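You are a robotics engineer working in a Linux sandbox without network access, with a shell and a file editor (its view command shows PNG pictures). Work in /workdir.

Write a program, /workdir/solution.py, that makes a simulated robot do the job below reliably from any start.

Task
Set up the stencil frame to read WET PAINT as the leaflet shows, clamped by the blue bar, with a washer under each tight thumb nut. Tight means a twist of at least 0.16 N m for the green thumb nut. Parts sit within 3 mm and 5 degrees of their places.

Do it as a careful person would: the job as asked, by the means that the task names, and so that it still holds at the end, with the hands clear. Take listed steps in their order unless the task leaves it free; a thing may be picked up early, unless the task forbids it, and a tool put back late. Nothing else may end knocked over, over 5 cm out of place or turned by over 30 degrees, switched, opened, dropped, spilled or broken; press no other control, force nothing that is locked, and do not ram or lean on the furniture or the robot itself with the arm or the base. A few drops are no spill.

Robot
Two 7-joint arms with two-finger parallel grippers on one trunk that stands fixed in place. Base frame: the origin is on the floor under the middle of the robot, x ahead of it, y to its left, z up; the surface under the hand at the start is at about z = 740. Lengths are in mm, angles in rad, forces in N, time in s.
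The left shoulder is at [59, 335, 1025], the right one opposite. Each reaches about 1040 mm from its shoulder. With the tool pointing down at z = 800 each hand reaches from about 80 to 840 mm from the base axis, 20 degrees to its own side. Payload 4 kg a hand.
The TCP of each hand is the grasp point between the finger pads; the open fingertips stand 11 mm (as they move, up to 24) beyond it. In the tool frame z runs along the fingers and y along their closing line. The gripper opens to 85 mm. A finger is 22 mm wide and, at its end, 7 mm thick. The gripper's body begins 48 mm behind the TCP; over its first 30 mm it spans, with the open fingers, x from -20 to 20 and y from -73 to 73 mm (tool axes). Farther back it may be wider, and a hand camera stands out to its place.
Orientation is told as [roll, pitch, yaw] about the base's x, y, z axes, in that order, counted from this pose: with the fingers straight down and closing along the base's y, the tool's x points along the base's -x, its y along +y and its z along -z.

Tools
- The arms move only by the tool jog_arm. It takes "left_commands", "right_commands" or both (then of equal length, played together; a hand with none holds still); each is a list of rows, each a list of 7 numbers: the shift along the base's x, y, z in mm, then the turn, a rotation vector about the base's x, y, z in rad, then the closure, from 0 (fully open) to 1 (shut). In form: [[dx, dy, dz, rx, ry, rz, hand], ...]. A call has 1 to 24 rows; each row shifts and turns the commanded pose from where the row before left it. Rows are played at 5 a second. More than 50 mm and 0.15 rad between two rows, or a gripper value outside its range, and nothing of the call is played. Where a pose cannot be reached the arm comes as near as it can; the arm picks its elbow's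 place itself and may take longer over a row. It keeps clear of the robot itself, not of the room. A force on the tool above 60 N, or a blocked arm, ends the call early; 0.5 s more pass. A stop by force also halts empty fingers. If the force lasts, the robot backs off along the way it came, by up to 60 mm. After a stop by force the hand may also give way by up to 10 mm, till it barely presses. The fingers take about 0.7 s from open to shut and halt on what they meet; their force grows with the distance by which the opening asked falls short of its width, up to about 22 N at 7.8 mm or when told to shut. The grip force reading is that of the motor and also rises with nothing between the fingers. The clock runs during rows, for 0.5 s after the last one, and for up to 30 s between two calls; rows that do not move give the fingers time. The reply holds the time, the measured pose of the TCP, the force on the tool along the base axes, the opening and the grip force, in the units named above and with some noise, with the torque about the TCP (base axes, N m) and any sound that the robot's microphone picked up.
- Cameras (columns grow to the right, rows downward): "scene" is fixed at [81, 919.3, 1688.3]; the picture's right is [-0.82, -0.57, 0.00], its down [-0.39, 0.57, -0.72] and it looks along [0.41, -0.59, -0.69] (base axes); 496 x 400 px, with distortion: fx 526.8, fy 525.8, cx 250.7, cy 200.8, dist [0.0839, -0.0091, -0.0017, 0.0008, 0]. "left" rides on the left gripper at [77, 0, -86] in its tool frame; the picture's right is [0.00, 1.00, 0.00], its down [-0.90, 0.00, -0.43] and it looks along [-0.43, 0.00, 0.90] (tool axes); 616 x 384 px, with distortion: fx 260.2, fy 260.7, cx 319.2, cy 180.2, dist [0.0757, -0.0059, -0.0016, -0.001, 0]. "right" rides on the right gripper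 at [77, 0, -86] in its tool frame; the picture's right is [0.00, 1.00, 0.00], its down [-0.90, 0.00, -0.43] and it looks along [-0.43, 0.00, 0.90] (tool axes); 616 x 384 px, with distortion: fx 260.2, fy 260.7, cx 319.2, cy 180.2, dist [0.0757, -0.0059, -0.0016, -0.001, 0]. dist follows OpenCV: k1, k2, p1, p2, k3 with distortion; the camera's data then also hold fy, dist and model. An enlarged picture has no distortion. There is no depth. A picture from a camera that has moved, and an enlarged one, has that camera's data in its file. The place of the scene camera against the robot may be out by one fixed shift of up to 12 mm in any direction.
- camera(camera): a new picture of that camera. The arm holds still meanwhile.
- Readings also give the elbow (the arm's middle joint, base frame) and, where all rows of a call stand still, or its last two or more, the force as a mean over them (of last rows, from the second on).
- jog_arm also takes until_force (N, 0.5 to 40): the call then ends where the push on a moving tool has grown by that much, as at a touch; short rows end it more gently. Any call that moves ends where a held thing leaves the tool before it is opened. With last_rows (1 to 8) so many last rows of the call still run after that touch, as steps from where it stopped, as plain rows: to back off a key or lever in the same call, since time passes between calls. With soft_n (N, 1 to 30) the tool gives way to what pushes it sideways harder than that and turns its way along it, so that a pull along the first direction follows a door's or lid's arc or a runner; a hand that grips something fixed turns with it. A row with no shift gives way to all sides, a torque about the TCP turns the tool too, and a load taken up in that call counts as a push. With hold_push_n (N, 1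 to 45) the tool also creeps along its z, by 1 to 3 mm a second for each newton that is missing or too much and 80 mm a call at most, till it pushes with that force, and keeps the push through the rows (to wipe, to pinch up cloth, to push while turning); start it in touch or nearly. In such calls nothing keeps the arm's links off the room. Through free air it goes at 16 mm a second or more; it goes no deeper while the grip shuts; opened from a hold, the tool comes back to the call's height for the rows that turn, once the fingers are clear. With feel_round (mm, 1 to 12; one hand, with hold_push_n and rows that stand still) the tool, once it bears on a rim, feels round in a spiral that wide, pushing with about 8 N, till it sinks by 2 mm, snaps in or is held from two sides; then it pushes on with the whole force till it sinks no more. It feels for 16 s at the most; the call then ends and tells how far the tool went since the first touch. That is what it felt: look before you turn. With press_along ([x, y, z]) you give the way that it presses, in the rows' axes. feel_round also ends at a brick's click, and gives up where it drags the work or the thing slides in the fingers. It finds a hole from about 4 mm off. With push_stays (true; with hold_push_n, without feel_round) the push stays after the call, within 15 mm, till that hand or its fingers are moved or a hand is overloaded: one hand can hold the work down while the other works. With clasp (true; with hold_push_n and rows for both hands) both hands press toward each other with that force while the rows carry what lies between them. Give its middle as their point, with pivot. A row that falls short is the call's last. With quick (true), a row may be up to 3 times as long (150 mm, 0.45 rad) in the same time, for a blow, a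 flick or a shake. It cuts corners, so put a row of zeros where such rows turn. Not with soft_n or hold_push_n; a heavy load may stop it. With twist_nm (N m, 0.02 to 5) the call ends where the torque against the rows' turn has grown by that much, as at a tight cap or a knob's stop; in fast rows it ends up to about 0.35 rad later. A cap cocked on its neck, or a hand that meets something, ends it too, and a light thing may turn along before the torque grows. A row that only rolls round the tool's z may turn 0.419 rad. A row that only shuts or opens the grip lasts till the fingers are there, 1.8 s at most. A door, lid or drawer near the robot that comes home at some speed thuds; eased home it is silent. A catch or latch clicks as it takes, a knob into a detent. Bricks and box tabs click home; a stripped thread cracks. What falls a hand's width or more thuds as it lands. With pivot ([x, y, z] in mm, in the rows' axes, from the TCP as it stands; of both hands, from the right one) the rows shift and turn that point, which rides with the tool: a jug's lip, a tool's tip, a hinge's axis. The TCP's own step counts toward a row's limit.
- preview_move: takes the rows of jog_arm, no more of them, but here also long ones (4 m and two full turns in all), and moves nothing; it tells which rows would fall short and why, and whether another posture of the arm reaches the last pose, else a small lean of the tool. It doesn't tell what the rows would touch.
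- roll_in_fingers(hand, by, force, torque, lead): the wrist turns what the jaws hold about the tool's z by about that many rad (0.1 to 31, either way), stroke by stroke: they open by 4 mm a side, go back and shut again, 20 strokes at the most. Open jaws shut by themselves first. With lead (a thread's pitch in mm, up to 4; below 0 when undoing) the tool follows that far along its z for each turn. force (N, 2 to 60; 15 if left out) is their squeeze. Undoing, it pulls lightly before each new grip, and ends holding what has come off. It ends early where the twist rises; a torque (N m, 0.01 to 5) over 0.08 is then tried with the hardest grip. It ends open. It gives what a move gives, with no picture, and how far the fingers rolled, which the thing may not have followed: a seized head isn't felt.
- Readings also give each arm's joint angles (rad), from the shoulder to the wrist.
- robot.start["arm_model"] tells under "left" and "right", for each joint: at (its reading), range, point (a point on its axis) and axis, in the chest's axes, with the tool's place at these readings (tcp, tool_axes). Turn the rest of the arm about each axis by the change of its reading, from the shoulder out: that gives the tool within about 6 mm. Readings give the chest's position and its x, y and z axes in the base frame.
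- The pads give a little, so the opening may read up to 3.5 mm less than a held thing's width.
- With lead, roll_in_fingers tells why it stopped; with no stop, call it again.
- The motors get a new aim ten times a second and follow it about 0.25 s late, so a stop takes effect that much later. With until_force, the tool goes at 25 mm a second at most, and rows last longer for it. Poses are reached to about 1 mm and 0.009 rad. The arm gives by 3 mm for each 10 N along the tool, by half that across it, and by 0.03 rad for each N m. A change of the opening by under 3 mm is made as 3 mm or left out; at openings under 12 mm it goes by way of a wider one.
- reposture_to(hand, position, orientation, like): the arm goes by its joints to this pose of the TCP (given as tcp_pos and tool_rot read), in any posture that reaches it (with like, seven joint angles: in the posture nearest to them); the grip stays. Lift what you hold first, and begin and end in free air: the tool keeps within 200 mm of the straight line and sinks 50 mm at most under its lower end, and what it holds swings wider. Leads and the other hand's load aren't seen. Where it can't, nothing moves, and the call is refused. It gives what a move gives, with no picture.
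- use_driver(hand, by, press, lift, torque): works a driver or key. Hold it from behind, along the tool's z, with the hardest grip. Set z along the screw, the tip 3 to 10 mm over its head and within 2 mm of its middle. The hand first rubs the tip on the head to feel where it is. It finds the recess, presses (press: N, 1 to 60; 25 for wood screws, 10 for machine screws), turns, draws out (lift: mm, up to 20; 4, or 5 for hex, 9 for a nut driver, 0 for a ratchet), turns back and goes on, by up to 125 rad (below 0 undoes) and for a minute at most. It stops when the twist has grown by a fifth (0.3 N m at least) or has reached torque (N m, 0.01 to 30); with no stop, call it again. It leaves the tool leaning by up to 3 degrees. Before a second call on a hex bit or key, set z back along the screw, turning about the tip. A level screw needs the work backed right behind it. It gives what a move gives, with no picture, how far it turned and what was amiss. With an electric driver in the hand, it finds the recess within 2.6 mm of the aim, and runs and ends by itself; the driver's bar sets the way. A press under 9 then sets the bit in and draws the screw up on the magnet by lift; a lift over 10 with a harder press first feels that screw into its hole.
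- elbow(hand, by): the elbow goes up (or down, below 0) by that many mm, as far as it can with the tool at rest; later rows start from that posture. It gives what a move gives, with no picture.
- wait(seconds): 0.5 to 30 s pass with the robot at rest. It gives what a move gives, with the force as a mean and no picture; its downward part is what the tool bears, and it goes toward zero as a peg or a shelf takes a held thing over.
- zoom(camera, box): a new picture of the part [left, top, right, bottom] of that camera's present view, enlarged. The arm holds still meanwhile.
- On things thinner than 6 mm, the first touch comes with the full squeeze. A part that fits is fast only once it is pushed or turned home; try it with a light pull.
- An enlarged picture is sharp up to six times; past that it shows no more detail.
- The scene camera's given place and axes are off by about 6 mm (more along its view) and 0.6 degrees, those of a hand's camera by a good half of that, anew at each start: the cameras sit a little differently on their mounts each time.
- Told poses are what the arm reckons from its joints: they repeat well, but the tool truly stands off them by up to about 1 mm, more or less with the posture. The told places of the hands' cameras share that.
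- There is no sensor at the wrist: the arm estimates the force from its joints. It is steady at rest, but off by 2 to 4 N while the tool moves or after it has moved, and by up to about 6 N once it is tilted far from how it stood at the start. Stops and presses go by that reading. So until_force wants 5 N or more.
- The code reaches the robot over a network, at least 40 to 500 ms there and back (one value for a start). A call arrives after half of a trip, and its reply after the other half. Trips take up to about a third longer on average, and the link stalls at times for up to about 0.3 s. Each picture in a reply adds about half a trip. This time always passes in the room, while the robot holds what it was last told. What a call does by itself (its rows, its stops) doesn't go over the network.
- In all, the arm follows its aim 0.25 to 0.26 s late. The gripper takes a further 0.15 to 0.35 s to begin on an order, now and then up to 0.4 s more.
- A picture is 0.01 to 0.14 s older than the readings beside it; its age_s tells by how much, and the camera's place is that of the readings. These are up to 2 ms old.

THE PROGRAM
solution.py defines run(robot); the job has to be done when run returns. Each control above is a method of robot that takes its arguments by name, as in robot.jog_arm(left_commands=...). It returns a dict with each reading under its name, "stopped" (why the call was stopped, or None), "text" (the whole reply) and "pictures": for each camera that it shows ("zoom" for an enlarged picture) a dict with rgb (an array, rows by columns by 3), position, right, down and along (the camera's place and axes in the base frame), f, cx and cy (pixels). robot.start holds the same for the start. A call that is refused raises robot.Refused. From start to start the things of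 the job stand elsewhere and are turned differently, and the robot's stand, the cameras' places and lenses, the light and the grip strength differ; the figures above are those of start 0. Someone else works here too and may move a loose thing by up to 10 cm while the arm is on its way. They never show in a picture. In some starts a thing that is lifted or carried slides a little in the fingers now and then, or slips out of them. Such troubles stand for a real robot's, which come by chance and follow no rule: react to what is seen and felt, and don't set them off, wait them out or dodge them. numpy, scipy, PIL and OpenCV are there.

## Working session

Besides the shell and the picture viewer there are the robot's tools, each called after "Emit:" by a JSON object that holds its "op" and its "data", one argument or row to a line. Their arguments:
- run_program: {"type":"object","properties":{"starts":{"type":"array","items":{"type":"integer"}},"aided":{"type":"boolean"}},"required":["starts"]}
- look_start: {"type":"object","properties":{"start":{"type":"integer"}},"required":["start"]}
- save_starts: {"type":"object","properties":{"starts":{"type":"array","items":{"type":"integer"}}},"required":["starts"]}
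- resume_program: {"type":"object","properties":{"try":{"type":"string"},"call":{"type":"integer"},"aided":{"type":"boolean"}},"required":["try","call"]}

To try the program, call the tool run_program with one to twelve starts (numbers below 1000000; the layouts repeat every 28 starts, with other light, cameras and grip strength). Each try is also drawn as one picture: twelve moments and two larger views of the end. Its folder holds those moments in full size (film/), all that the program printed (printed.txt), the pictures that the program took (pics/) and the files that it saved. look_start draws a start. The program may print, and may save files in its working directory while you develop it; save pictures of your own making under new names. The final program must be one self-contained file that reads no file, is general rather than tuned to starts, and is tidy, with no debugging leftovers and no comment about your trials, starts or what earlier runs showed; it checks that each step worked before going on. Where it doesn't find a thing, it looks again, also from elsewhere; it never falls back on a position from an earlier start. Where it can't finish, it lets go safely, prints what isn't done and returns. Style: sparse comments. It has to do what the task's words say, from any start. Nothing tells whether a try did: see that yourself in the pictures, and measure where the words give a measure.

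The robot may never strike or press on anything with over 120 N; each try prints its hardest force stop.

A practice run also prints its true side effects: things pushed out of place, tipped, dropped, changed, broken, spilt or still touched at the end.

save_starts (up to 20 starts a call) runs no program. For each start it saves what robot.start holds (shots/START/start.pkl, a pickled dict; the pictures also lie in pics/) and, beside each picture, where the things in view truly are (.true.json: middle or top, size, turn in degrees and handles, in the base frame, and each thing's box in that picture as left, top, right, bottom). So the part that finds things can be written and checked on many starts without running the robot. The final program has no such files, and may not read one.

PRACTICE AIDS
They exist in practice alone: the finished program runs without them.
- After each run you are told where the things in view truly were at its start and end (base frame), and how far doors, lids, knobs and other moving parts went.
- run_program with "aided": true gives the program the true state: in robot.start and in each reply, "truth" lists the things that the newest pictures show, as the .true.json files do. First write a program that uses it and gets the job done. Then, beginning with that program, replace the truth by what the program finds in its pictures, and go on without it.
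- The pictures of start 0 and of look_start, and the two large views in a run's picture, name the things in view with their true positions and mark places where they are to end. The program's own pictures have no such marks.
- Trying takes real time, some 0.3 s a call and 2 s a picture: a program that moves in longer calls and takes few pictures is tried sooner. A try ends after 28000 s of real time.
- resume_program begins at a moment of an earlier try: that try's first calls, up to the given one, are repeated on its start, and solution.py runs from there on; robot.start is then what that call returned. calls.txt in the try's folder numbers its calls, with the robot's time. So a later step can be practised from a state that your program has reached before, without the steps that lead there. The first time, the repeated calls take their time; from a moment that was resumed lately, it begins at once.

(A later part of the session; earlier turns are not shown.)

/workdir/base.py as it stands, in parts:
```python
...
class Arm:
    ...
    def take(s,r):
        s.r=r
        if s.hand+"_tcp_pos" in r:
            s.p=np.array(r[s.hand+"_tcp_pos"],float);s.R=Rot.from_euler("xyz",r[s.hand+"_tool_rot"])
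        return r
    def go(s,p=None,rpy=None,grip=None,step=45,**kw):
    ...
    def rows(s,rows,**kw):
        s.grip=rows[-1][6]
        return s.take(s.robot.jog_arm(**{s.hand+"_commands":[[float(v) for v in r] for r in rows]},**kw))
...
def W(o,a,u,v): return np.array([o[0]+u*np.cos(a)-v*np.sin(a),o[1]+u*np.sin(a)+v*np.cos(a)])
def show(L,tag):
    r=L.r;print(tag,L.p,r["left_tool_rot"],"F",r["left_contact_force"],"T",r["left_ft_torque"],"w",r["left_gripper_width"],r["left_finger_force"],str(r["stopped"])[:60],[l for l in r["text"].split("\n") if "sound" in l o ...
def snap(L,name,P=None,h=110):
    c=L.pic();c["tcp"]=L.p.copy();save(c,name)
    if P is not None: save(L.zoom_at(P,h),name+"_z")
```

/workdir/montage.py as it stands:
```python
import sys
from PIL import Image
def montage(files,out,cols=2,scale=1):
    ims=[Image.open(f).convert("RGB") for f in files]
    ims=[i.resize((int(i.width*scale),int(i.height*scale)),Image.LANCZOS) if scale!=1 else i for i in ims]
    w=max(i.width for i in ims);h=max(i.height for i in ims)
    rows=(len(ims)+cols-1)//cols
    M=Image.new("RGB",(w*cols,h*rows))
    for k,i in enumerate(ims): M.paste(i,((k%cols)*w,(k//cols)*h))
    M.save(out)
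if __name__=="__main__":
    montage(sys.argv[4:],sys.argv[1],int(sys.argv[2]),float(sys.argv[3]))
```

Emit:
{"op": "run_program", "data": {
  "starts": [0]
}}

```text
start 0: the program ran to its end; ended at 81 s after 63 calls; force stops 0; side effects: none; picture: runs/013_start0/film.png
truly, at the start (base frame, mm): stencil frame middle [566.0, 131.0, 761.0], turned -94.0 degrees; letter stencil middle [684.0, -20.0, 748.0], turned -97.0 degrees; letter stencil middle [683.0, 238.0, 748.0], turned -83.0 degrees; letter stencil middle [743.0, -167.0, 748.0], turned -96.0 degrees; blank stencil middle [698.0, 125.0, 748.0], turned -89.0 degrees; letter stencil middle [813.0, 348.0, 748.0], turned 72.0 degrees; letter stencil middle [683.0, -99.0, 748.0], turned -85.0 degrees; letter stencil middle [685.0, 179.0, 748.0], turned -92.0 degrees; letter stencil middle [719.0, 329.0, 748.0], turned 8.0 degrees; letter stencil middle [698.0, 48.0, 748.0], turned -82.0 degrees; blue clamp bar middle [376.0, 69.0, 746.0], turned 101.0 degrees; steel washer middle [611.0, 423.0, 757.0], turned 82.0 degrees; steel washer middle [496.0, -147.0, 757.0], turned 90.0 degrees; green thumb nut middle [613.0, 509.0, 748.0], turned -25.0 degrees; green thumb nut middle [544.0, -200.0, 748.0], turned -59.0 degrees; orange end disc middle [520.0, -340.0, 745.0], turned 90.0 degrees
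truly, at the end (base frame, mm): stencil frame middle [566.0, 131.0, 761.0], turned -94.0 degrees; letter stencil middle [684.0, -20.0, 748.0], turned -97.0 degrees; letter stencil middle [683.0, 238.0, 748.0], turned -83.0 degrees; letter stencil middle [743.0, -167.0, 748.0], turned -96.0 degrees; blank stencil middle [698.0, 125.0, 748.0], turned -89.0 degrees; letter stencil middle [859.0, 367.0, 748.0], turned 77.0 degrees; letter stencil middle [683.0, -99.0, 748.0], turned -85.0 degrees; letter stencil middle [685.0, 179.0, 748.0], turned -92.0 degrees; letter stencil middle [722.0, 330.0, 748.0], turned 8.0 degrees; letter stencil middle [698.0, 48.0, 748.0], turned -82.0 degrees; blue clamp bar middle [376.0, 69.0, 746.0], turned 101.0 degrees; steel washer middle [481.0, 421.0, 741.0], turned 82.0 degrees; steel washer middle [496.0, -147.0, 757.0], turned 90.0 degrees; green thumb nut middle [613.0, 509.0, 748.0], turned -25.0 degrees; green thumb nut middle [544.0, -200.0, 748.0], turned -59.0 degrees; washer rest middle [611.0, 423.0, 748.0], turned -98.0 degrees
wshut [611.1 423.3 776.7] [-0.001, 0.0, 3.002] F [0.5, -0.5, -0.4] T [0.15, -0.21, 0.33] w 20.0 21.6 None []
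wlift [611.6 423.3 820.1] [-0.001, 0.002, 3.002] F [-1.6, -1.0, -1.7] T [0.33, -0.55, 0.06] w 20.0 21.9 None []
wdown [480.2 420.  764.3] [0.003, -0.003, 3.002] F [-0.3, -1.0, -0.4] T [0.39, -0.39, 0.27] w 20.0 22.0 stopped in row 8 (left hand): the force on the tool changed  []
touch [479.8 420.1 763.6] [0.003, -0.003, 3.002] F [1.2, 0.3, -0.8] T [0.08, -0.11, 0.19] w 30.0 0.0 stopped in row 9 (left hand): the force on the tool changed  []
up [479.9 420.2 764.7] [0.003, -0.003, 3.002] F [0.8, 0.8, -1.8] T [-0.02, -0.16, 0.14] w 30.0 0.0 None []
shut [480.2 420.5 765.9] [0.002, -0.003, 3.002] F [-0.3, 1.2, 0.4] T [0.14, -0.28, 0.06] w 0.0 12.0 None []
lift [479.9 420.2 781.7] [0.003, -0.003, 3.002] F [0.1, 1.1, -1.9] T [0.03, -0.35, 0.12] w 0.0 18.0 stopped in row 3 (left hand): the held thing left the tool;  []
[ 0.  0. -1.] [719.84 323.06 762.  ]
touch [719.7 323.3 761.5] [0.0, 0.002, 1.71] F [-0.1, 0.0, 0.8] T [0.26, -0.22, 0.26] w 46.8 0.0 stopped in row 10 (left hand): the force on the tool changed []
up [719.5 323.2 762.4] [0.0, 0.002, 1.71] F [0.5, -0.5, -0.5] T [0.33, -0.15, 0.26] w 46.8 0.1 None []
shut [720.6 323.1 765.9] [-0.003, 0.002, 1.71] F [-1.5, 0.2, 3.1] T [0.05, -0.41, 0.19] w 0.0 12.2 None []
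lift [719.2 323.6 812.6] [0.0, 0.002, 1.711] F [1.0, -0.6, -1.5] T [0.15, -0.13, 0.1] w 0.0 15.8 None []
carried [469.1 250.  822. ] [-0.004, 0.001, 1.712] F [-0.2, 0.8, -0.8] T [0.08, -0.27, 0.06] w 0.0 16.0 None []
[ 0.28 -0.09 -0.96] [802.36 351.75 764.27]
touch [802.3 351.8 763.9] [-0.002, 0.298, 2.824] F [0.5, 1.6, 0.2] T [-0.12, -0.19, -0.02] w 46.4 0.3 stopped in row 10 (left hand): the force on the tool changed []
up [802.6 351.8 764.8] [0.0, 0.298, 2.824] F [0.4, 1.2, -1.6] T [-0.13, -0.17, -0.01] w 46.4 0.1 None []
shut [802.6 352.2 766. ] [-0.002, 0.3, 2.824] F [0.0, 2.6, 1.2] T [-0.22, -0.2, 0.01] w 0.0 17.3 None []
lift [790.8 355.4 813.1] [0.0, 0.298, 2.824] F [1.4, 0.4, -1.8] T [0.09, -0.4, 0.02] w 0.0 18.0 None []
carried [470.  328.9 823.7] [-0.002, 0.302, 2.826] F [0.1, 0.5, -1.7] T [-0.07, -0.28, -0.11] w 0.0 17.9 None []
```

```bash
cd /workdir; grep -n "" runs/013_start0/calls.txt | sed -n 14,22p; cat base.py > solution.py; cat >> solution.py <<'EOF'
def run(robot):
    np.set_printoptions(precision=2,suppress=True)
    L=Arm(robot,"left");L.grip=0.65;L.take(robot.wait(seconds=0.5))
    w=(480.5,420.3)
    for dz in (0,-1.0):
        L.go([*w,769],grip=0.68);L.rows([[0,0,-1,0,0,0,0.68]]*10,until_force=5);show(L,"touch");L.rows([[0,0,dz,0,0,0,0.68]]);show(L,"up")
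        L.rows([[0,0,0,0,0,0,1]]);show(L,"shut");L.go([*w,800],step=8);show(L,"lift");snap(L,"wlift%d"%-dz,[*w,777],60)
        L.go([*w,770],step=10);L.rows([[0,0,-1.5,0,0,0,1]]*10,until_force=5);L.rows([[0,0,0,0,0,0,0.65]]);L.go([*w,790])
    L.go([*w,850])
    S,a=(719,329),np.radians(8)
    g=W(S,a,0,-6);yaw=a+np.pi/2
    L.go([*g,850],[0,0,yaw],grip=0.5);L.go([*g,767])
    L.rows([[0,0,-1,0,0,0,0.5]]*10,until_force=5);show(L,"touch");L.rows([[0,0,0.3,0,0,0,1]]);show(L,"shut");L.go(L.p+[0,0,30],step=5);show(L,"lift");snap(L,"Nlift")
    L.go([*g,768],step=8);L.rows([[0,0,-1,0,0,0,1]]*10,until_force=5);L.rows([[0,0,0,0,0,0,0.45]]);L.go(L.p+[0,0,60])
    S,a=(813.3,348.2),np.radians(72)
    g=W(S,a,0,15);yaw=a+np.pi/2;tilt=0.3
    R=Rot.from_rotvec(-tilt*np.array([np.cos(a),np.sin(a),0]))*Rot.from_euler("z",yaw)
    z=R.apply([0,0,-1.]);tip=np.r_[g,742+11*np.sin(tilt)];p=tip-24*z
    L.go([700,380,860],R.as_euler("xyz"),grip=1);L.go(p-40*z);L.go(p+[0,0,5],step=10)
    L.rows([[0,0,-1,0,0,0,1]]*10,until_force=5);show(L,"touch");L.rows([[0,0,-1.2,0,0,0,1]]);show(L,"press")
    L.rows([[-2.5,5,0,0,0,0,1]]*16);show(L,"drag");snap(L,"drag");L.go(L.p+[0,0,50])
EOF
```

```text
14:14 15.0 s jog_arm
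15:15 16.7 s jog_arm
16:16 18.9 s jog_arm
17:17 20.1 s jog_arm
18:18 20.9 s jog_arm
19:19 21.0 s camera
20:20 21.2 s zoom
21:21 22.2 s jog_arm
22:22 24.5 s jog_arm
```

Emit:
{"op": "resume_program", "data": {
  "try": "runs/013_start0",
  "call": 19
}}

```text
start 0: the program ran to its end; ended at 76 s after 42 calls; force stops 0; side effects: none; picture: runs/014_start0/film.png
truly, at the start (base frame, mm): stencil frame middle [566.0, 131.0, 761.0], turned -94.0 degrees; letter stencil middle [684.0, -20.0, 748.0], turned -97.0 degrees; letter stencil middle [683.0, 238.0, 748.0], turned -83.0 degrees; letter stencil middle [743.0, -167.0, 748.0], turned -96.0 degrees; blank stencil middle [698.0, 125.0, 748.0], turned -89.0 degrees; letter stencil middle [813.0, 348.0, 748.0], turned 72.0 degrees; letter stencil middle [683.0, -99.0, 748.0], turned -85.0 degrees; letter stencil middle [685.0, 179.0, 748.0], turned -92.0 degrees; letter stencil middle [719.0, 329.0, 748.0], turned 8.0 degrees; letter stencil middle [698.0, 48.0, 748.0], turned -82.0 degrees; blue clamp bar middle [376.0, 69.0, 746.0], turned 101.0 degrees; steel washer middle [611.0, 423.0, 757.0], turned 82.0 degrees; steel washer middle [496.0, -147.0, 757.0], turned 90.0 degrees; green thumb nut middle [613.0, 509.0, 748.0], turned -25.0 degrees; green thumb nut middle [544.0, -200.0, 748.0], turned -59.0 degrees; orange end disc middle [520.0, -340.0, 745.0], turned 90.0 degrees
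truly, at the end (base frame, mm): stencil frame middle [566.0, 131.0, 761.0], turned -94.0 degrees; letter stencil middle [684.0, -20.0, 748.0], turned -97.0 degrees; letter stencil middle [683.0, 238.0, 748.0], turned -83.0 degrees; letter stencil middle [743.0, -167.0, 748.0], turned -96.0 degrees; blank stencil middle [698.0, 125.0, 748.0], turned -89.0 degrees; letter stencil middle [860.0, 366.0, 748.0], turned 73.0 degrees; letter stencil middle [683.0, -99.0, 748.0], turned -85.0 degrees; letter stencil middle [685.0, 179.0, 748.0], turned -92.0 degrees; letter stencil middle [729.0, 330.0, 748.0], turned 9.0 degrees; letter stencil middle [698.0, 48.0, 748.0], turned -82.0 degrees; blue clamp bar middle [376.0, 69.0, 746.0], turned 101.0 degrees; steel washer middle [480.0, 420.0, 741.0], turned 81.0 degrees; steel washer middle [496.0, -147.0, 757.0], turned 90.0 degrees; green thumb nut middle [613.0, 509.0, 748.0], turned -25.0 degrees; green thumb nut middle [544.0, -200.0, 748.0], turned -59.0 degrees; washer rest middle [611.0, 423.0, 748.0], turned -98.0 degrees
touch [481.  420.3 763.9] [0.0, -0.002, 3.002] F [-0.3, 0.3, -0.2] T [-0.03, -0.37, 0.18] w 26.8 0.2 stopped in row 9 (left hand): the force on the tool changed  []
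up [481.  420.4 764. ] [0.0, -0.002, 3.002] F [-0.4, 0.2, -0.4] T [-0.04, -0.38, 0.18] w 26.8 0.1 None []
shut [482.1 421.2 765.7] [-0.001, 0.002, 3.002] F [0.6, 0.8, 2.4] T [0.15, -0.27, 0.13] w 0.0 12.5 None []
lift [480.  420.1 780.9] [0.0, 0.0, 3.002] F [0.2, 0.4, -1.2] T [0.04, -0.28, 0.21] w 0.0 17.4 stopped in row 3 (left hand): the held thing left the tool;  []
touch [481.2 420.  763.9] [0.0, 0.0, 3.002] F [-1.6, 0.9, -1.2] T [-0.18, -0.46, 0.44] w 26.8 0.0 stopped in row 9 (left hand): the force on the tool changed  []
up [481.2 420.  763.9] [0.0, 0.0, 3.002] F [-2.1, 0.9, 0.8] T [-0.16, -0.45, 0.43] w 26.8 0.2 None []
shut [481.  420.4 765.7] [-0.004, 0.002, 3.002] F [0.9, 0.7, 6.3] T [0.09, -0.05, 0.35] w 0.0 11.8 None []
lift [480.4 420.3 780.1] [-0.002, 0.002, 3.002] F [0.0, -0.6, -2.4] T [0.21, -0.34, 0.15] w 0.0 16.4 stopped in row 3 (left hand): the held thing left the tool;  []
touch [720.4 323.4 762.2] [0.0, 0.0, 1.71] F [-1.5, -2.1, -0.1] T [0.57, -0.5, 0.26] w 42.8 0.1 stopped in row 10 (left hand): the force on the tool changed []
shut [720.5 322.9 765.8] [-0.004, 0.0, 1.71] F [-0.8, 0.8, 3.6] T [0.11, -0.3, 0.27] w 0.0 12.7 None []
lift [720.2 322.9 776.3] [-0.002, 0.0, 1.71] F [0.3, 0.2, -2.6] T [0.2, -0.28, 0.03] w 0.0 17.8 stopped in row 3 (left hand): the held thing left the tool;  []
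touch [792.4 355.1 766.1] [0.003, 0.302, 2.831] F [-2.7, 1.0, 3.5] T [-0.09, -0.27, 0.18] w 0.0 16.1 None []
press [792.4 355.1 766.1] [0.003, 0.302, 2.831] F [-3.3, 1.0, 4.6] T [-0.08, -0.25, 0.18] w 0.0 16.3 None []
drag [753.7 433.5 766.1] [0.003, 0.307, 2.829] F [2.2, -2.1, 4.1] T [-0.08, -0.2, -0.06] w 0.0 16.4 None []
```

```bash
cd /workdir/runs; python3 ../montage.py /tmp/a.png 3 0.8 013_start0/wshut_z.png 013_start0/wtable_z.png 013_start0/Npre.png 013_start0/Ppre.png 014_start0/Nlift.png 014_start0/drag.png
```

```text
(no output)
```

View /tmp/a.png

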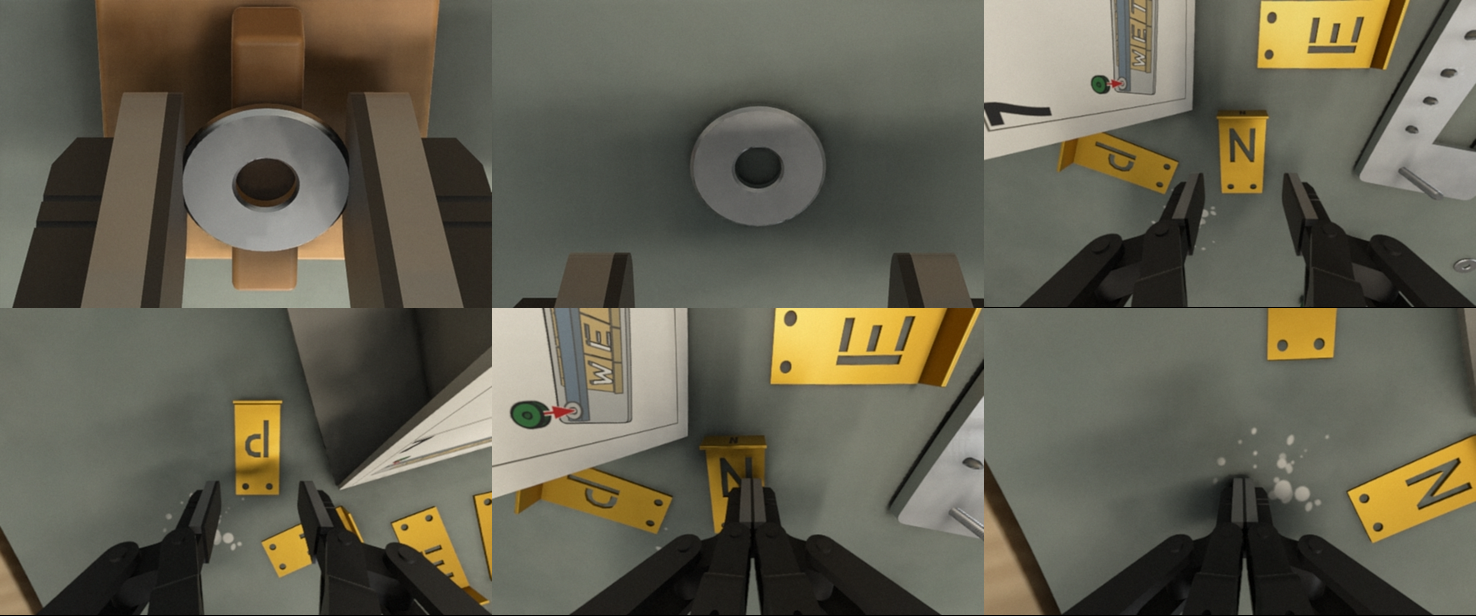

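```bash
cd /workdir; tail -2 runs/014_start0/calls.txt; cat base.py > solution.py; cat >> solution.py <<'EOF'
def run(robot):
    np.set_printoptions(precision=2,suppress=True)
    L=Arm(robot,"left");L.grip=1;L.take(robot.wait(seconds=0.5))
    S,a=(860,366),np.radians(73)
    g=W(S,a,0,18);yaw=a+np.pi/2;tilt=0.4
    R=Rot.from_rotvec(-tilt*np.array([np.cos(a),np.sin(a),0]))*Rot.from_euler("z",yaw)
    z=R.apply([0,0,-1.]);tip=np.r_[g,742+11*np.sin(tilt)];p=tip-24*z
    L.go(p-40*z,R.as_euler("xyz"));snap(L,"pre");L.go(p+[0,0,5],step=10)
    L.rows([[0,0,-1,0,0,0,1]]*10,until_force=5);show(L,"touch");L.rows([[0,0,-0.8,0,0,0,1]]);show(L,"press")
    L.rows([[-4,3,0,0,0,0,1]]*22);show(L,"drag");snap(L,"drag");L.go(L.p+[0,0,60])
    w=(480.3,420.3)
    L.go([*w,830],[0,0,3.0],grip=0.68)
    for ask,dz in ((19.5,0),(18.5,-0.7),(17,-1.5)):
        L.go([*w,769],grip=0.68);L.rows([[0,0,-1,0,0,0,0.68]]*10,until_force=5);L.rows([[0,0,dz,0,0,0,0.68]]);show(L,"up")
        g=1-ask/85
        L.rows([[0,0,0,0,0,0,g]]);show(L,"shut");L.go([*w,790],step=4);show(L,"lift");snap(L,"wlift%d"%ask,[*w,767],60)
        L.go([*w,770],step=10);L.rows([[0,0,-1.5,0,0,0,g]]*10,until_force=5);L.rows([[0,0,0,0,0,0,0.65]]);L.go([*w,790])
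EOF
```

```text
60 75.0 s camera
61 76.2 s jog_arm
```

Emit:
{"op": "resume_program", "data": {
  "try": "runs/014_start0",
  "call": 61
}}

```text
start 0: the program ran to its end; ended at 131 s after 43 calls; force stops 0; side effects: none; picture: runs/015_start0/film.png
truly, at the start (base frame, mm): stencil frame middle [566.0, 131.0, 761.0], turned -94.0 degrees; letter stencil middle [684.0, -20.0, 748.0], turned -97.0 degrees; letter stencil middle [683.0, 238.0, 748.0], turned -83.0 degrees; letter stencil middle [743.0, -167.0, 748.0], turned -96.0 degrees; blank stencil middle [698.0, 125.0, 748.0], turned -89.0 degrees; letter stencil middle [813.0, 348.0, 748.0], turned 72.0 degrees; letter stencil middle [683.0, -99.0, 748.0], turned -85.0 degrees; letter stencil middle [685.0, 179.0, 748.0], turned -92.0 degrees; letter stencil middle [719.0, 329.0, 748.0], turned 8.0 degrees; letter stencil middle [698.0, 48.0, 748.0], turned -82.0 degrees; blue clamp bar middle [376.0, 69.0, 746.0], turned 101.0 degrees; steel washer middle [611.0, 423.0, 757.0], turned 82.0 degrees; steel washer middle [496.0, -147.0, 757.0], turned 90.0 degrees; green thumb nut middle [613.0, 509.0, 748.0], turned -25.0 degrees; green thumb nut middle [544.0, -200.0, 748.0], turned -59.0 degrees; orange end disc middle [520.0, -340.0, 745.0], turned 90.0 degrees
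truly, at the end (base frame, mm): stencil frame middle [566.0, 131.0, 761.0], turned -94.0 degrees; letter stencil middle [684.0, -20.0, 748.0], turned -97.0 degrees; letter stencil middle [683.0, 238.0, 748.0], turned -83.0 degrees; letter stencil middle [743.0, -167.0, 748.0], turned -96.0 degrees; blank stencil middle [698.0, 125.0, 748.0], turned -89.0 degrees; letter stencil middle [807.0, 407.0, 748.0], turned 72.0 degrees; letter stencil middle [683.0, -99.0, 748.0], turned -85.0 degrees; letter stencil middle [685.0, 179.0, 748.0], turned -92.0 degrees; letter stencil middle [729.0, 330.0, 748.0], turned 9.0 degrees; letter stencil middle [698.0, 48.0, 748.0], turned -82.0 degrees; blue clamp bar middle [376.0, 69.0, 746.0], turned 101.0 degrees; steel washer middle [480.0, 419.0, 741.0], turned 81.0 degrees; steel washer middle [496.0, -147.0, 757.0], turned 90.0 degrees; green thumb nut middle [613.0, 509.0, 748.0], turned -25.0 degrees; green thumb nut middle [544.0, -200.0, 748.0], turned -59.0 degrees; washer rest middle [611.0, 423.0, 748.0], turned -98.0 degrees
touch [833.6 372.3 768.4] [0.0, 0.398, 2.845] F [-1.9, 1.1, 1.3] T [-0.14, -0.39, 0.12] w 0.0 12.4 stopped in row 8 (left hand): the force on the tool changed  []
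press [833.8 372.3 768.4] [-0.002, 0.4, 2.845] F [-1.2, 0.9, 1.8] T [-0.12, -0.38, 0.15] w 0.0 12.6 None []
drag [745.5 437.6 767.9] [0.0, 0.4, 2.847] F [-2.7, 1.9, -0.5] T [0.04, -0.65, 0.16] w 0.0 16.5 None []
up [480.7 420.3 764. ] [0.002, 0.002, 2.991] F [-0.3, -0.3, 0.7] T [0.03, -0.36, 0.09] w 26.8 0.0 None []
shut [480.8 420.3 764.4] [0.0, 0.001, 3.0] F [1.6, 0.4, 0.9] T [0.01, -0.08, 0.03] w 20.0 0.3 None []
lift [480.  419.6 789.8] [0.002, 0.001, 3.0] F [0.7, 1.7, -0.6] T [-0.1, -0.27, 0.39] w 20.0 0.1 None []
up [480.5 420.  763.7] [0.0, 0.001, 3.0] F [0.7, 0.7, 2.2] T [0.16, -0.14, 0.13] w 26.8 0.1 None []
shut [480.9 420.4 765.5] [0.0, 0.003, 2.991] F [0.9, 0.2, 6.2] T [0.06, -0.08, 0.11] w 18.8 1.2 None []
lift [479.9 420.3 788.5] [-0.002, 0.001, 2.991] F [0.2, 0.7, -2.5] T [-0.07, -0.23, 0.16] w 18.4 0.0 None []
up [479.6 419.9 763.8] [-0.002, 0.002, 2.992] F [-2.0, 0.8, 4.1] T [-0.03, -0.38, 0.23] w 26.4 0.0 None []
shut [480.1 419.8 765.7] [0.0, 0.003, 2.991] F [-2.4, -0.2, 7.6] T [0.06, -0.41, 0.3] w 17.2 1.5 None []
lift [479.2 420.5 787.1] [-0.002, 0.002, 2.991] F [1.0, 1.1, -1.5] T [0.02, -0.19, 0.14] w 16.4 0.0 None []
```

```bash
mkdir -p /workdir/src; cd /workdir; cat > src/a_core.py <<'EOF'
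"""Set up the stencil frame to read WET PAINT, clamp it, and tighten both thumb nuts."""
import cv2
import numpy as np
from scipy.ndimage import map_coordinates
from scipy.optimize import least_squares
from scipy.spatial.transform import Rotation

PI = np.pi
UP = np.array([0.0, 0.0, 1.0])
BENCH = 740.0


class Trouble(Exception):
    """A step did not work; the caller looks again and retries."""


class Dropped(Trouble):
    """The held part has left the fingers."""


# ---------------------------------------------------------------- poses

def pose(place=(0, 0, 0), yaw=0.0, lean=(0, 0, 0)):
    T = np.eye(4)
    T[:3, :3] = (Rotation.from_rotvec(lean) * Rotation.from_euler("z", yaw)).as_matrix()
    T[:3, 3] = place
    return T


DOWN = np.diag([-1.0, 1.0, -1.0, 1.0])
CAMERA = pose((77, 0, -86), PI / 2, (0, -np.radians(25.5), 0))
inv = np.linalg.inv
norm = np.linalg.norm


def tool(place, yaw=0.0, lean=(0, 0, 0)):
    return pose(place, yaw, lean) @ DOWN


def apply(T, points):
    return np.asarray(points, float) @ T[:3, :3].T + T[:3, 3]


def shifted(T, by):
    return pose(by) @ T


def raised(T, by):
    return shifted(T, (0, 0, by))


def twist(x):
    return pose(x[:3], 0.0, x[3:6])


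def untwist(T):
    return np.r_[T[:3, 3], Rotation.from_matrix(T[:3, :3]).as_rotvec()]


def yaw_and_lean(T):
    axis = np.cross(UP, T[:3, 2])
    lean = axis / max(norm(axis), 1e-9) * np.arccos(np.clip(T[2, 2], -1, 1))
    level = Rotation.from_rotvec(-lean).as_matrix() @ T[:3, :3]
    return np.arctan2(level[1, 0], level[0, 0]), lean


def yaw_of(T):
    return yaw_and_lean(T)[0]


def tilt_of(T):
    return np.arccos(np.clip(T[2, 2], -1, 1))


def apart(A, B):
    return norm(A[:2, 3] - B[:2, 3])


def grid(*axes):
    return np.stack(np.meshgrid(*axes, indexing="ij"), -1).reshape(-1, len(axes)).astype(float)


def tip_reach(opening):
    return np.interp(opening, [0, 12, 26, 42, 85], [24.0, 24.4, 23.8, 22.2, 10.7])
EOF
cat > src/b_hand.py <<'EOF'


# ---------------------------------------------------------------- arms

class Hand:
    def __init__(self, robot, name):
        self.robot, self.name = robot, name
        self.side = 1 if name == "left" else -1
        self.mount = np.eye(4)
        self.tint = np.zeros(3)
        self.closure = 0.0
        self.held_width = None
        self.read(robot.start)
        joints = np.array(robot.start["arm_model"][name]["point"])
        self.shoulder = joints[1] + robot.start["chest position"]
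        self.span = norm(joints[3] - joints[1]) + norm(joints[5] - joints[3])
        self.wrist = norm(joints[5] - robot.start["arm_model"][name]["tcp"])

    def read(self, reply):
        self.reply = reply
        self.T = np.eye(4)
        self.T[:3, :3] = Rotation.from_euler("xyz", reply[self.name + "_tool_rot"]).as_matrix()
        self.T[:3, 3] = reply[self.name + "_tcp_pos"]
        self.T = self.T @ DOWN
        self.width = reply[self.name + "_gripper_width"]
        return reply["stopped"]

    def angles(self, T):
        """Yaw, on the branch that this wrist can take, and lean."""
        yaw, lean = yaw_and_lean(T @ DOWN)
        return self.side * ((self.side * yaw + 0.25) % (2 * PI) - 0.25), lean

    def reaches(self, T, spare=12.0):
        yaw = self.side * self.angles(T)[0]
        stretch = norm(apply(T, (0, 0, -self.wrist)) - self.shoulder)
        return 0.3 < yaw < 5.8 and 270 < stretch < self.span - spare

    def path(self, start, goal, step=40.0, turn=0.14):
        (yaw0, lean0), (yaw1, lean1) = self.angles(start), self.angles(goal)
        shift = goal[:3, 3] - start[:3, 3]
        count = int(max(norm(shift) / step, np.hypot(yaw1 - yaw0, norm(lean1 - lean0)) / turn)) + 1
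        return [tool(start[:3, 3] + s * shift, yaw0 + s * (yaw1 - yaw0), lean0 + s * (lean1 - lean0))
                for s in np.linspace(0, 1, count + 1)]

    def jog(self, steps, **options):
        """Play steps of six numbers; True if they ended at a touch that was asked for."""
        rows = [[*map(float, step), float(self.closure)] for step in steps]
        for first in range(0, len(rows), 24):
            stop = self.read(self.robot.jog_arm(**{self.name + "_commands": rows[first:first + 24]}, **options))
            if self.held_width is not None and self.width < self.held_width - max(1.1, 0.25 * self.held_width):
                self.held_width = None
                raise Dropped("the part left the fingers")
            if stop and "as much as was asked" in stop:
                return True
            if stop and "left the tool" in stop:
                self.held_width = None
                raise Dropped("the part left the fingers")
            if stop:
                raise Trouble(stop)
        return False

    def move(self, goal, step=40.0, turn=0.14, **options):
        for _ in range(2):
            way = self.path(self.T, goal, step, turn)
            steps = [np.r_[b[:3, 3] - a[:3, 3], untwist(b @ inv(a))[3:]] for a, b in zip(way, way[1:])]
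            if self.jog(steps + [np.zeros(6)], **options):
                return True
            miss = untwist(inv(goal) @ self.T)
            if norm(miss[:3]) < 4 and norm(miss[3:]) < 0.03:
                return False
        raise Trouble("the %s arm can't reach the pose" % self.name)

    def settle(self, goal, points=((0, 0, 0),), within=0.45, tries=8):
        """Work against the joints' dead band till the given tool points stand where the goal has them."""
        for _ in range(tries):
            miss = apply(goal, points) - apply(self.T, points)
            if norm(miss[:, :2], axis=1).max() < within and abs(miss[:, 2]).max() < 3 * within:
                return
            turn = untwist(goal @ inv(self.T))[3:]
            lever = apply(self.T, points).mean(0) - self.T[:3, 3]
            self.jog([0.55 * np.r_[miss.mean(0) - np.cross(turn, lever), turn]])
            within *= 1.06

    def open(self, width):
        self.held_width = None
        self.closure = float(np.clip(1 - width / 85.0, 0, 1))
        self.jog([np.zeros(6)])

    def look(self):
        view = View(self.robot.camera(camera=self.name)["pictures"][self.name], self)
        self.T = view.tool
        self.view = view
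        return view

    def zoom(self, points):
        """Enlarge the part of the last view that holds these points."""
        pixels = self.view.project(points)
        size = np.array(self.view.size, float)
        half = size / 2 * np.clip((np.ptp(pixels, axis=0) / size).max(), 1 / 6, 1)
        middle = np.clip((pixels.min(0) + pixels.max(0)) / 2, half, size - half)
        box = [int(round(v)) for v in np.r_[middle - half, middle + half]]
        return View(self.robot.zoom(camera=self.name, box=box)["pictures"]["zoom"], self)
EOF
cat > src/c_view.py <<'EOF'


class View:
    def __init__(self, picture, hand):
        self.picture, self.hand, self.opening = picture, hand, hand.width
        self.size = picture["rgb"].shape[1::-1]
        self.f = picture["f"]
        told = np.eye(4)
        left, _, right = np.linalg.svd(np.array([picture["right"], picture["down"], picture["along"]], float).T)
        told[:3, :3], told[:3, 3] = left @ right, picture["position"]
        self.told, self.tool = told, told @ inv(CAMERA)
        self.T = told @ hand.mount

    def project(self, points, T=None):
        local = apply(inv(self.T if T is None else T), points)
        depth = np.maximum(local[..., 2], 1.0)
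        x, y = np.clip(local[..., 0] / depth, -2.5, 2.5), np.clip(local[..., 1] / depth, -2.5, 2.5)
        if "dist" in self.picture:
            k1, k2, p1, p2, k3 = self.picture["dist"]
            r2 = np.minimum(x * x + y * y, 4.0)
            grow = 1 + r2 * (k1 + r2 * (k2 + r2 * k3))
            x, y = (x * grow + 2 * p1 * x * y + p2 * (r2 + 2 * x * x),
                    y * grow + 2 * p2 * x * y + p1 * (r2 + 2 * y * y))
        return np.stack([self.picture["cx"] - 0.5 + self.f * x,
                         self.picture["cy"] - 0.5 + self.picture.get("fy", self.f) * y], -1)
EOF
cat > src/z_collect.py <<'EOF'

import pickle
def run(robot):
    truth=robot.start["truth"]; print(type(truth), str(truth)[:300])
    things=truth if isinstance(truth,list) else truth["things"]
    F=np.array([t for t in things if t["name"]=="stencil frame"][0]["centre"])
    L,R=Hand(robot,"left"),Hand(robot,"right")
    print(L.span,L.wrist,L.shoulder,R.span,R.shoulder)
    out=[]
    def snap(h,tag,zooms=()):
        v=h.look();out.append((tag,h.name,h.width,v.picture))
        print(tag,h.reply[h.name+"_joint angles"],np.round(untwist(inv(v.tool)@h.T),4))
        for t in zooms:
            c=np.array(t["centre"]);px=v.project(c)
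            if 20<px[0]<596 and 15<px[1]<250:
                out.append((tag+":"+t["name"],h.name,h.width,h.zoom(c+grid([-60,60],[-60,60],[0])).picture))
    parts=[t for t in things if t["name"] in("letter stencil","blank stencil","steel washer","green thumb nut")]
    L.closure=R.closure=1
    R.move(tool((400,-300,1020),-0.35))
    fwd=(0,-0.4,0)
    L.move(tool((F[0],F[1],940),0.0,fwd));snap(L,"L1",[t for t in parts if abs(t["centre"][1]-F[1])<130][::2])
    L.move(tool((F[0],F[1]+200,940),0.35,fwd));snap(L,"L2",[t for t in parts if t["centre"][1]-F[1]>130])
    L.move(tool((F[0]-20,F[1]+30,900),PI/2));snap(L,"L3")
    L.move(tool((F[0]-40,F[1],920),PI));snap(L,"L4")
    L.move(tool((F[0]-20,F[1]-30,900),1.5*PI));snap(L,"L5")
    L.move(tool((400,450,1000),PI/2))
    R.move(tool((F[0],F[1]-280,940),-0.35,fwd));snap(R,"R1",[t for t in parts if t["centre"][1]-F[1]<-130])
    R.move(tool((F[0]-50,F[1]-130,900),-PI/2));snap(R,"R2")
    R.move(tool((F[0]-50,F[1]-130,900),-PI));snap(R,"R3")
    R.move(tool((F[0]-50,F[1]-130,880),-1.5*PI));snap(R,"R4")
    pickle.dump((out,things),open("data.pkl","wb"))
EOF
cat src/a_core.py src/b_hand.py src/c_view.py src/z_collect.py > solution.py; python3 -c "
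from solution import *
print(np.round(CAMERA,3))"
```

```text
[[  0.     -0.903  -0.431  77.   ]
 [  1.      0.      0.      0.   ]
 [  0.     -0.431   0.903 -86.   ]
 [  0.      0.      0.      1.   ]]
```

Emit:
{"op": "run_program", "data": {
  "starts": [0],
  "aided": true
}}

```text
start 0: the program ran to its end; ended at 33 s after 30 calls; force stops 0; side effects: none; picture: runs/016_start0/film.png
truly, at the start (base frame, mm): stencil frame middle [566.0, 131.0, 761.0], turned -94.0 degrees; letter stencil middle [684.0, -20.0, 748.0], turned -97.0 degrees; letter stencil middle [683.0, 238.0, 748.0], turned -83.0 degrees; letter stencil middle [743.0, -167.0, 748.0], turned -96.0 degrees; blank stencil middle [698.0, 125.0, 748.0], turned -89.0 degrees; letter stencil middle [813.0, 348.0, 748.0], turned 72.0 degrees; letter stencil middle [683.0, -99.0, 748.0], turned -85.0 degrees; letter stencil middle [685.0, 179.0, 748.0], turned -92.0 degrees; letter stencil middle [719.0, 329.0, 748.0], turned 8.0 degrees; letter stencil middle [698.0, 48.0, 748.0], turned -82.0 degrees; blue clamp bar middle [376.0, 69.0, 746.0], turned 101.0 degrees; steel washer middle [611.0, 423.0, 757.0], turned 82.0 degrees; steel washer middle [496.0, -147.0, 757.0], turned 90.0 degrees; green thumb nut middle [613.0, 509.0, 748.0], turned -25.0 degrees; green thumb nut middle [544.0, -200.0, 748.0], turned -59.0 degrees; orange end disc middle [520.0, -340.0, 745.0], turned 90.0 degrees
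truly, at the end (base frame, mm): stencil frame middle [566.0, 131.0, 761.0], turned -94.0 degrees; letter stencil middle [684.0, -20.0, 748.0], turned -97.0 degrees; letter stencil middle [683.0, 238.0, 748.0], turned -83.0 degrees; letter stencil middle [743.0, -167.0, 748.0], turned -96.0 degrees; blank stencil middle [698.0, 125.0, 748.0], turned -89.0 degrees; letter stencil middle [813.0, 348.0, 748.0], turned 72.0 degrees; letter stencil middle [683.0, -99.0, 748.0], turned -85.0 degrees; letter stencil middle [685.0, 179.0, 748.0], turned -92.0 degrees; letter stencil middle [719.0, 329.0, 748.0], turned 8.0 degrees; letter stencil middle [698.0, 48.0, 748.0], turned -82.0 degrees; blue clamp bar middle [376.0, 69.0, 746.0], turned 101.0 degrees; steel washer middle [611.0, 423.0, 757.0], turned 82.0 degrees; steel washer middle [496.0, -147.0, 757.0], turned 90.0 degrees; green thumb nut middle [613.0, 509.0, 748.0], turned -25.0 degrees; green thumb nut middle [544.0, -200.0, 748.0], turned -59.0 degrees; washer rest middle [496.0, -147.0, 748.0], turned -90.0 degrees
<class 'list'> [{'name': 'stencil frame', 'centre': [566.0, 131.0, 761.0], 'size': [412.0, 92.0, 43.0], 'yaw': -94.0, 'tilt': 0, 'foot_top_z': [740.0, 783.0]}, {'name': 'letter stencil', 'centre': [684.0, -20.0, 748.0], 'size': [36.0, 76.0, 16.0], 'yaw': -97.0, 'tilt': 0, 'foot_top_z': [740.0, 756.0]}, {'name': 'l
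735.1864971241313 309.50012924068386 [  58.5  335.3 1024.9] 735.2119073791664 [  56.7 -334.2 1024.9]
L1 [0.077, 0.51, -0.579, 1.731, 0.731, 0.749, 2.098] [ 0.  0.  0. -0.  0. -0.]
L2 [-0.468, 0.412, -0.623, 1.899, 0.529, 0.546, 2.321] [0. 0. 0. 0. 0. 0.]
L3 [0.143, 0.648, -0.318, 1.473, 0.22, 1.058, 1.061] [ 0.  0.  0.  0. -0. -0.]
L4 [0.442, 0.574, 0.07, 1.491, -0.047, 1.075, -0.361] [ 0.  0.  0. -0.  0. -0.]
L5 [0.693, 0.696, 0.454, 1.395, -0.316, 1.129, -1.759] [-0.  0.  0. -0. -0. -0.]
R1 [-0.215, 0.641, -1.016, 1.756, 1.03, 0.916, 1.557] [-0.  0.  0.  0.  0. -0.]
R2 [0.25, 0.853, -0.775, 1.257, 0.586, 1.258, 0.55] [ 0. -0.  0.  0.  0.  0.]
R3 [0.424, 0.763, -0.393, 1.267, 0.297, 1.169, -0.838] [-0.  0.  0.  0.  0. -0.]
R4 [0.627, 0.742, 0.002, 1.309, 0.003, 1.087, -2.196] [-0.  0.  0. -0.  0. -0.]
```

```bash
cd /workdir; sed -i 's/; print(type(truth), str(truth)\[:300\])//; /print(L.span/d; /print(tag,h.reply/d' src/z_collect.py; cat src/a_core.py src/b_hand.py src/c_view.py src/z_collect.py > solution.py
```

```text
(no output)
```

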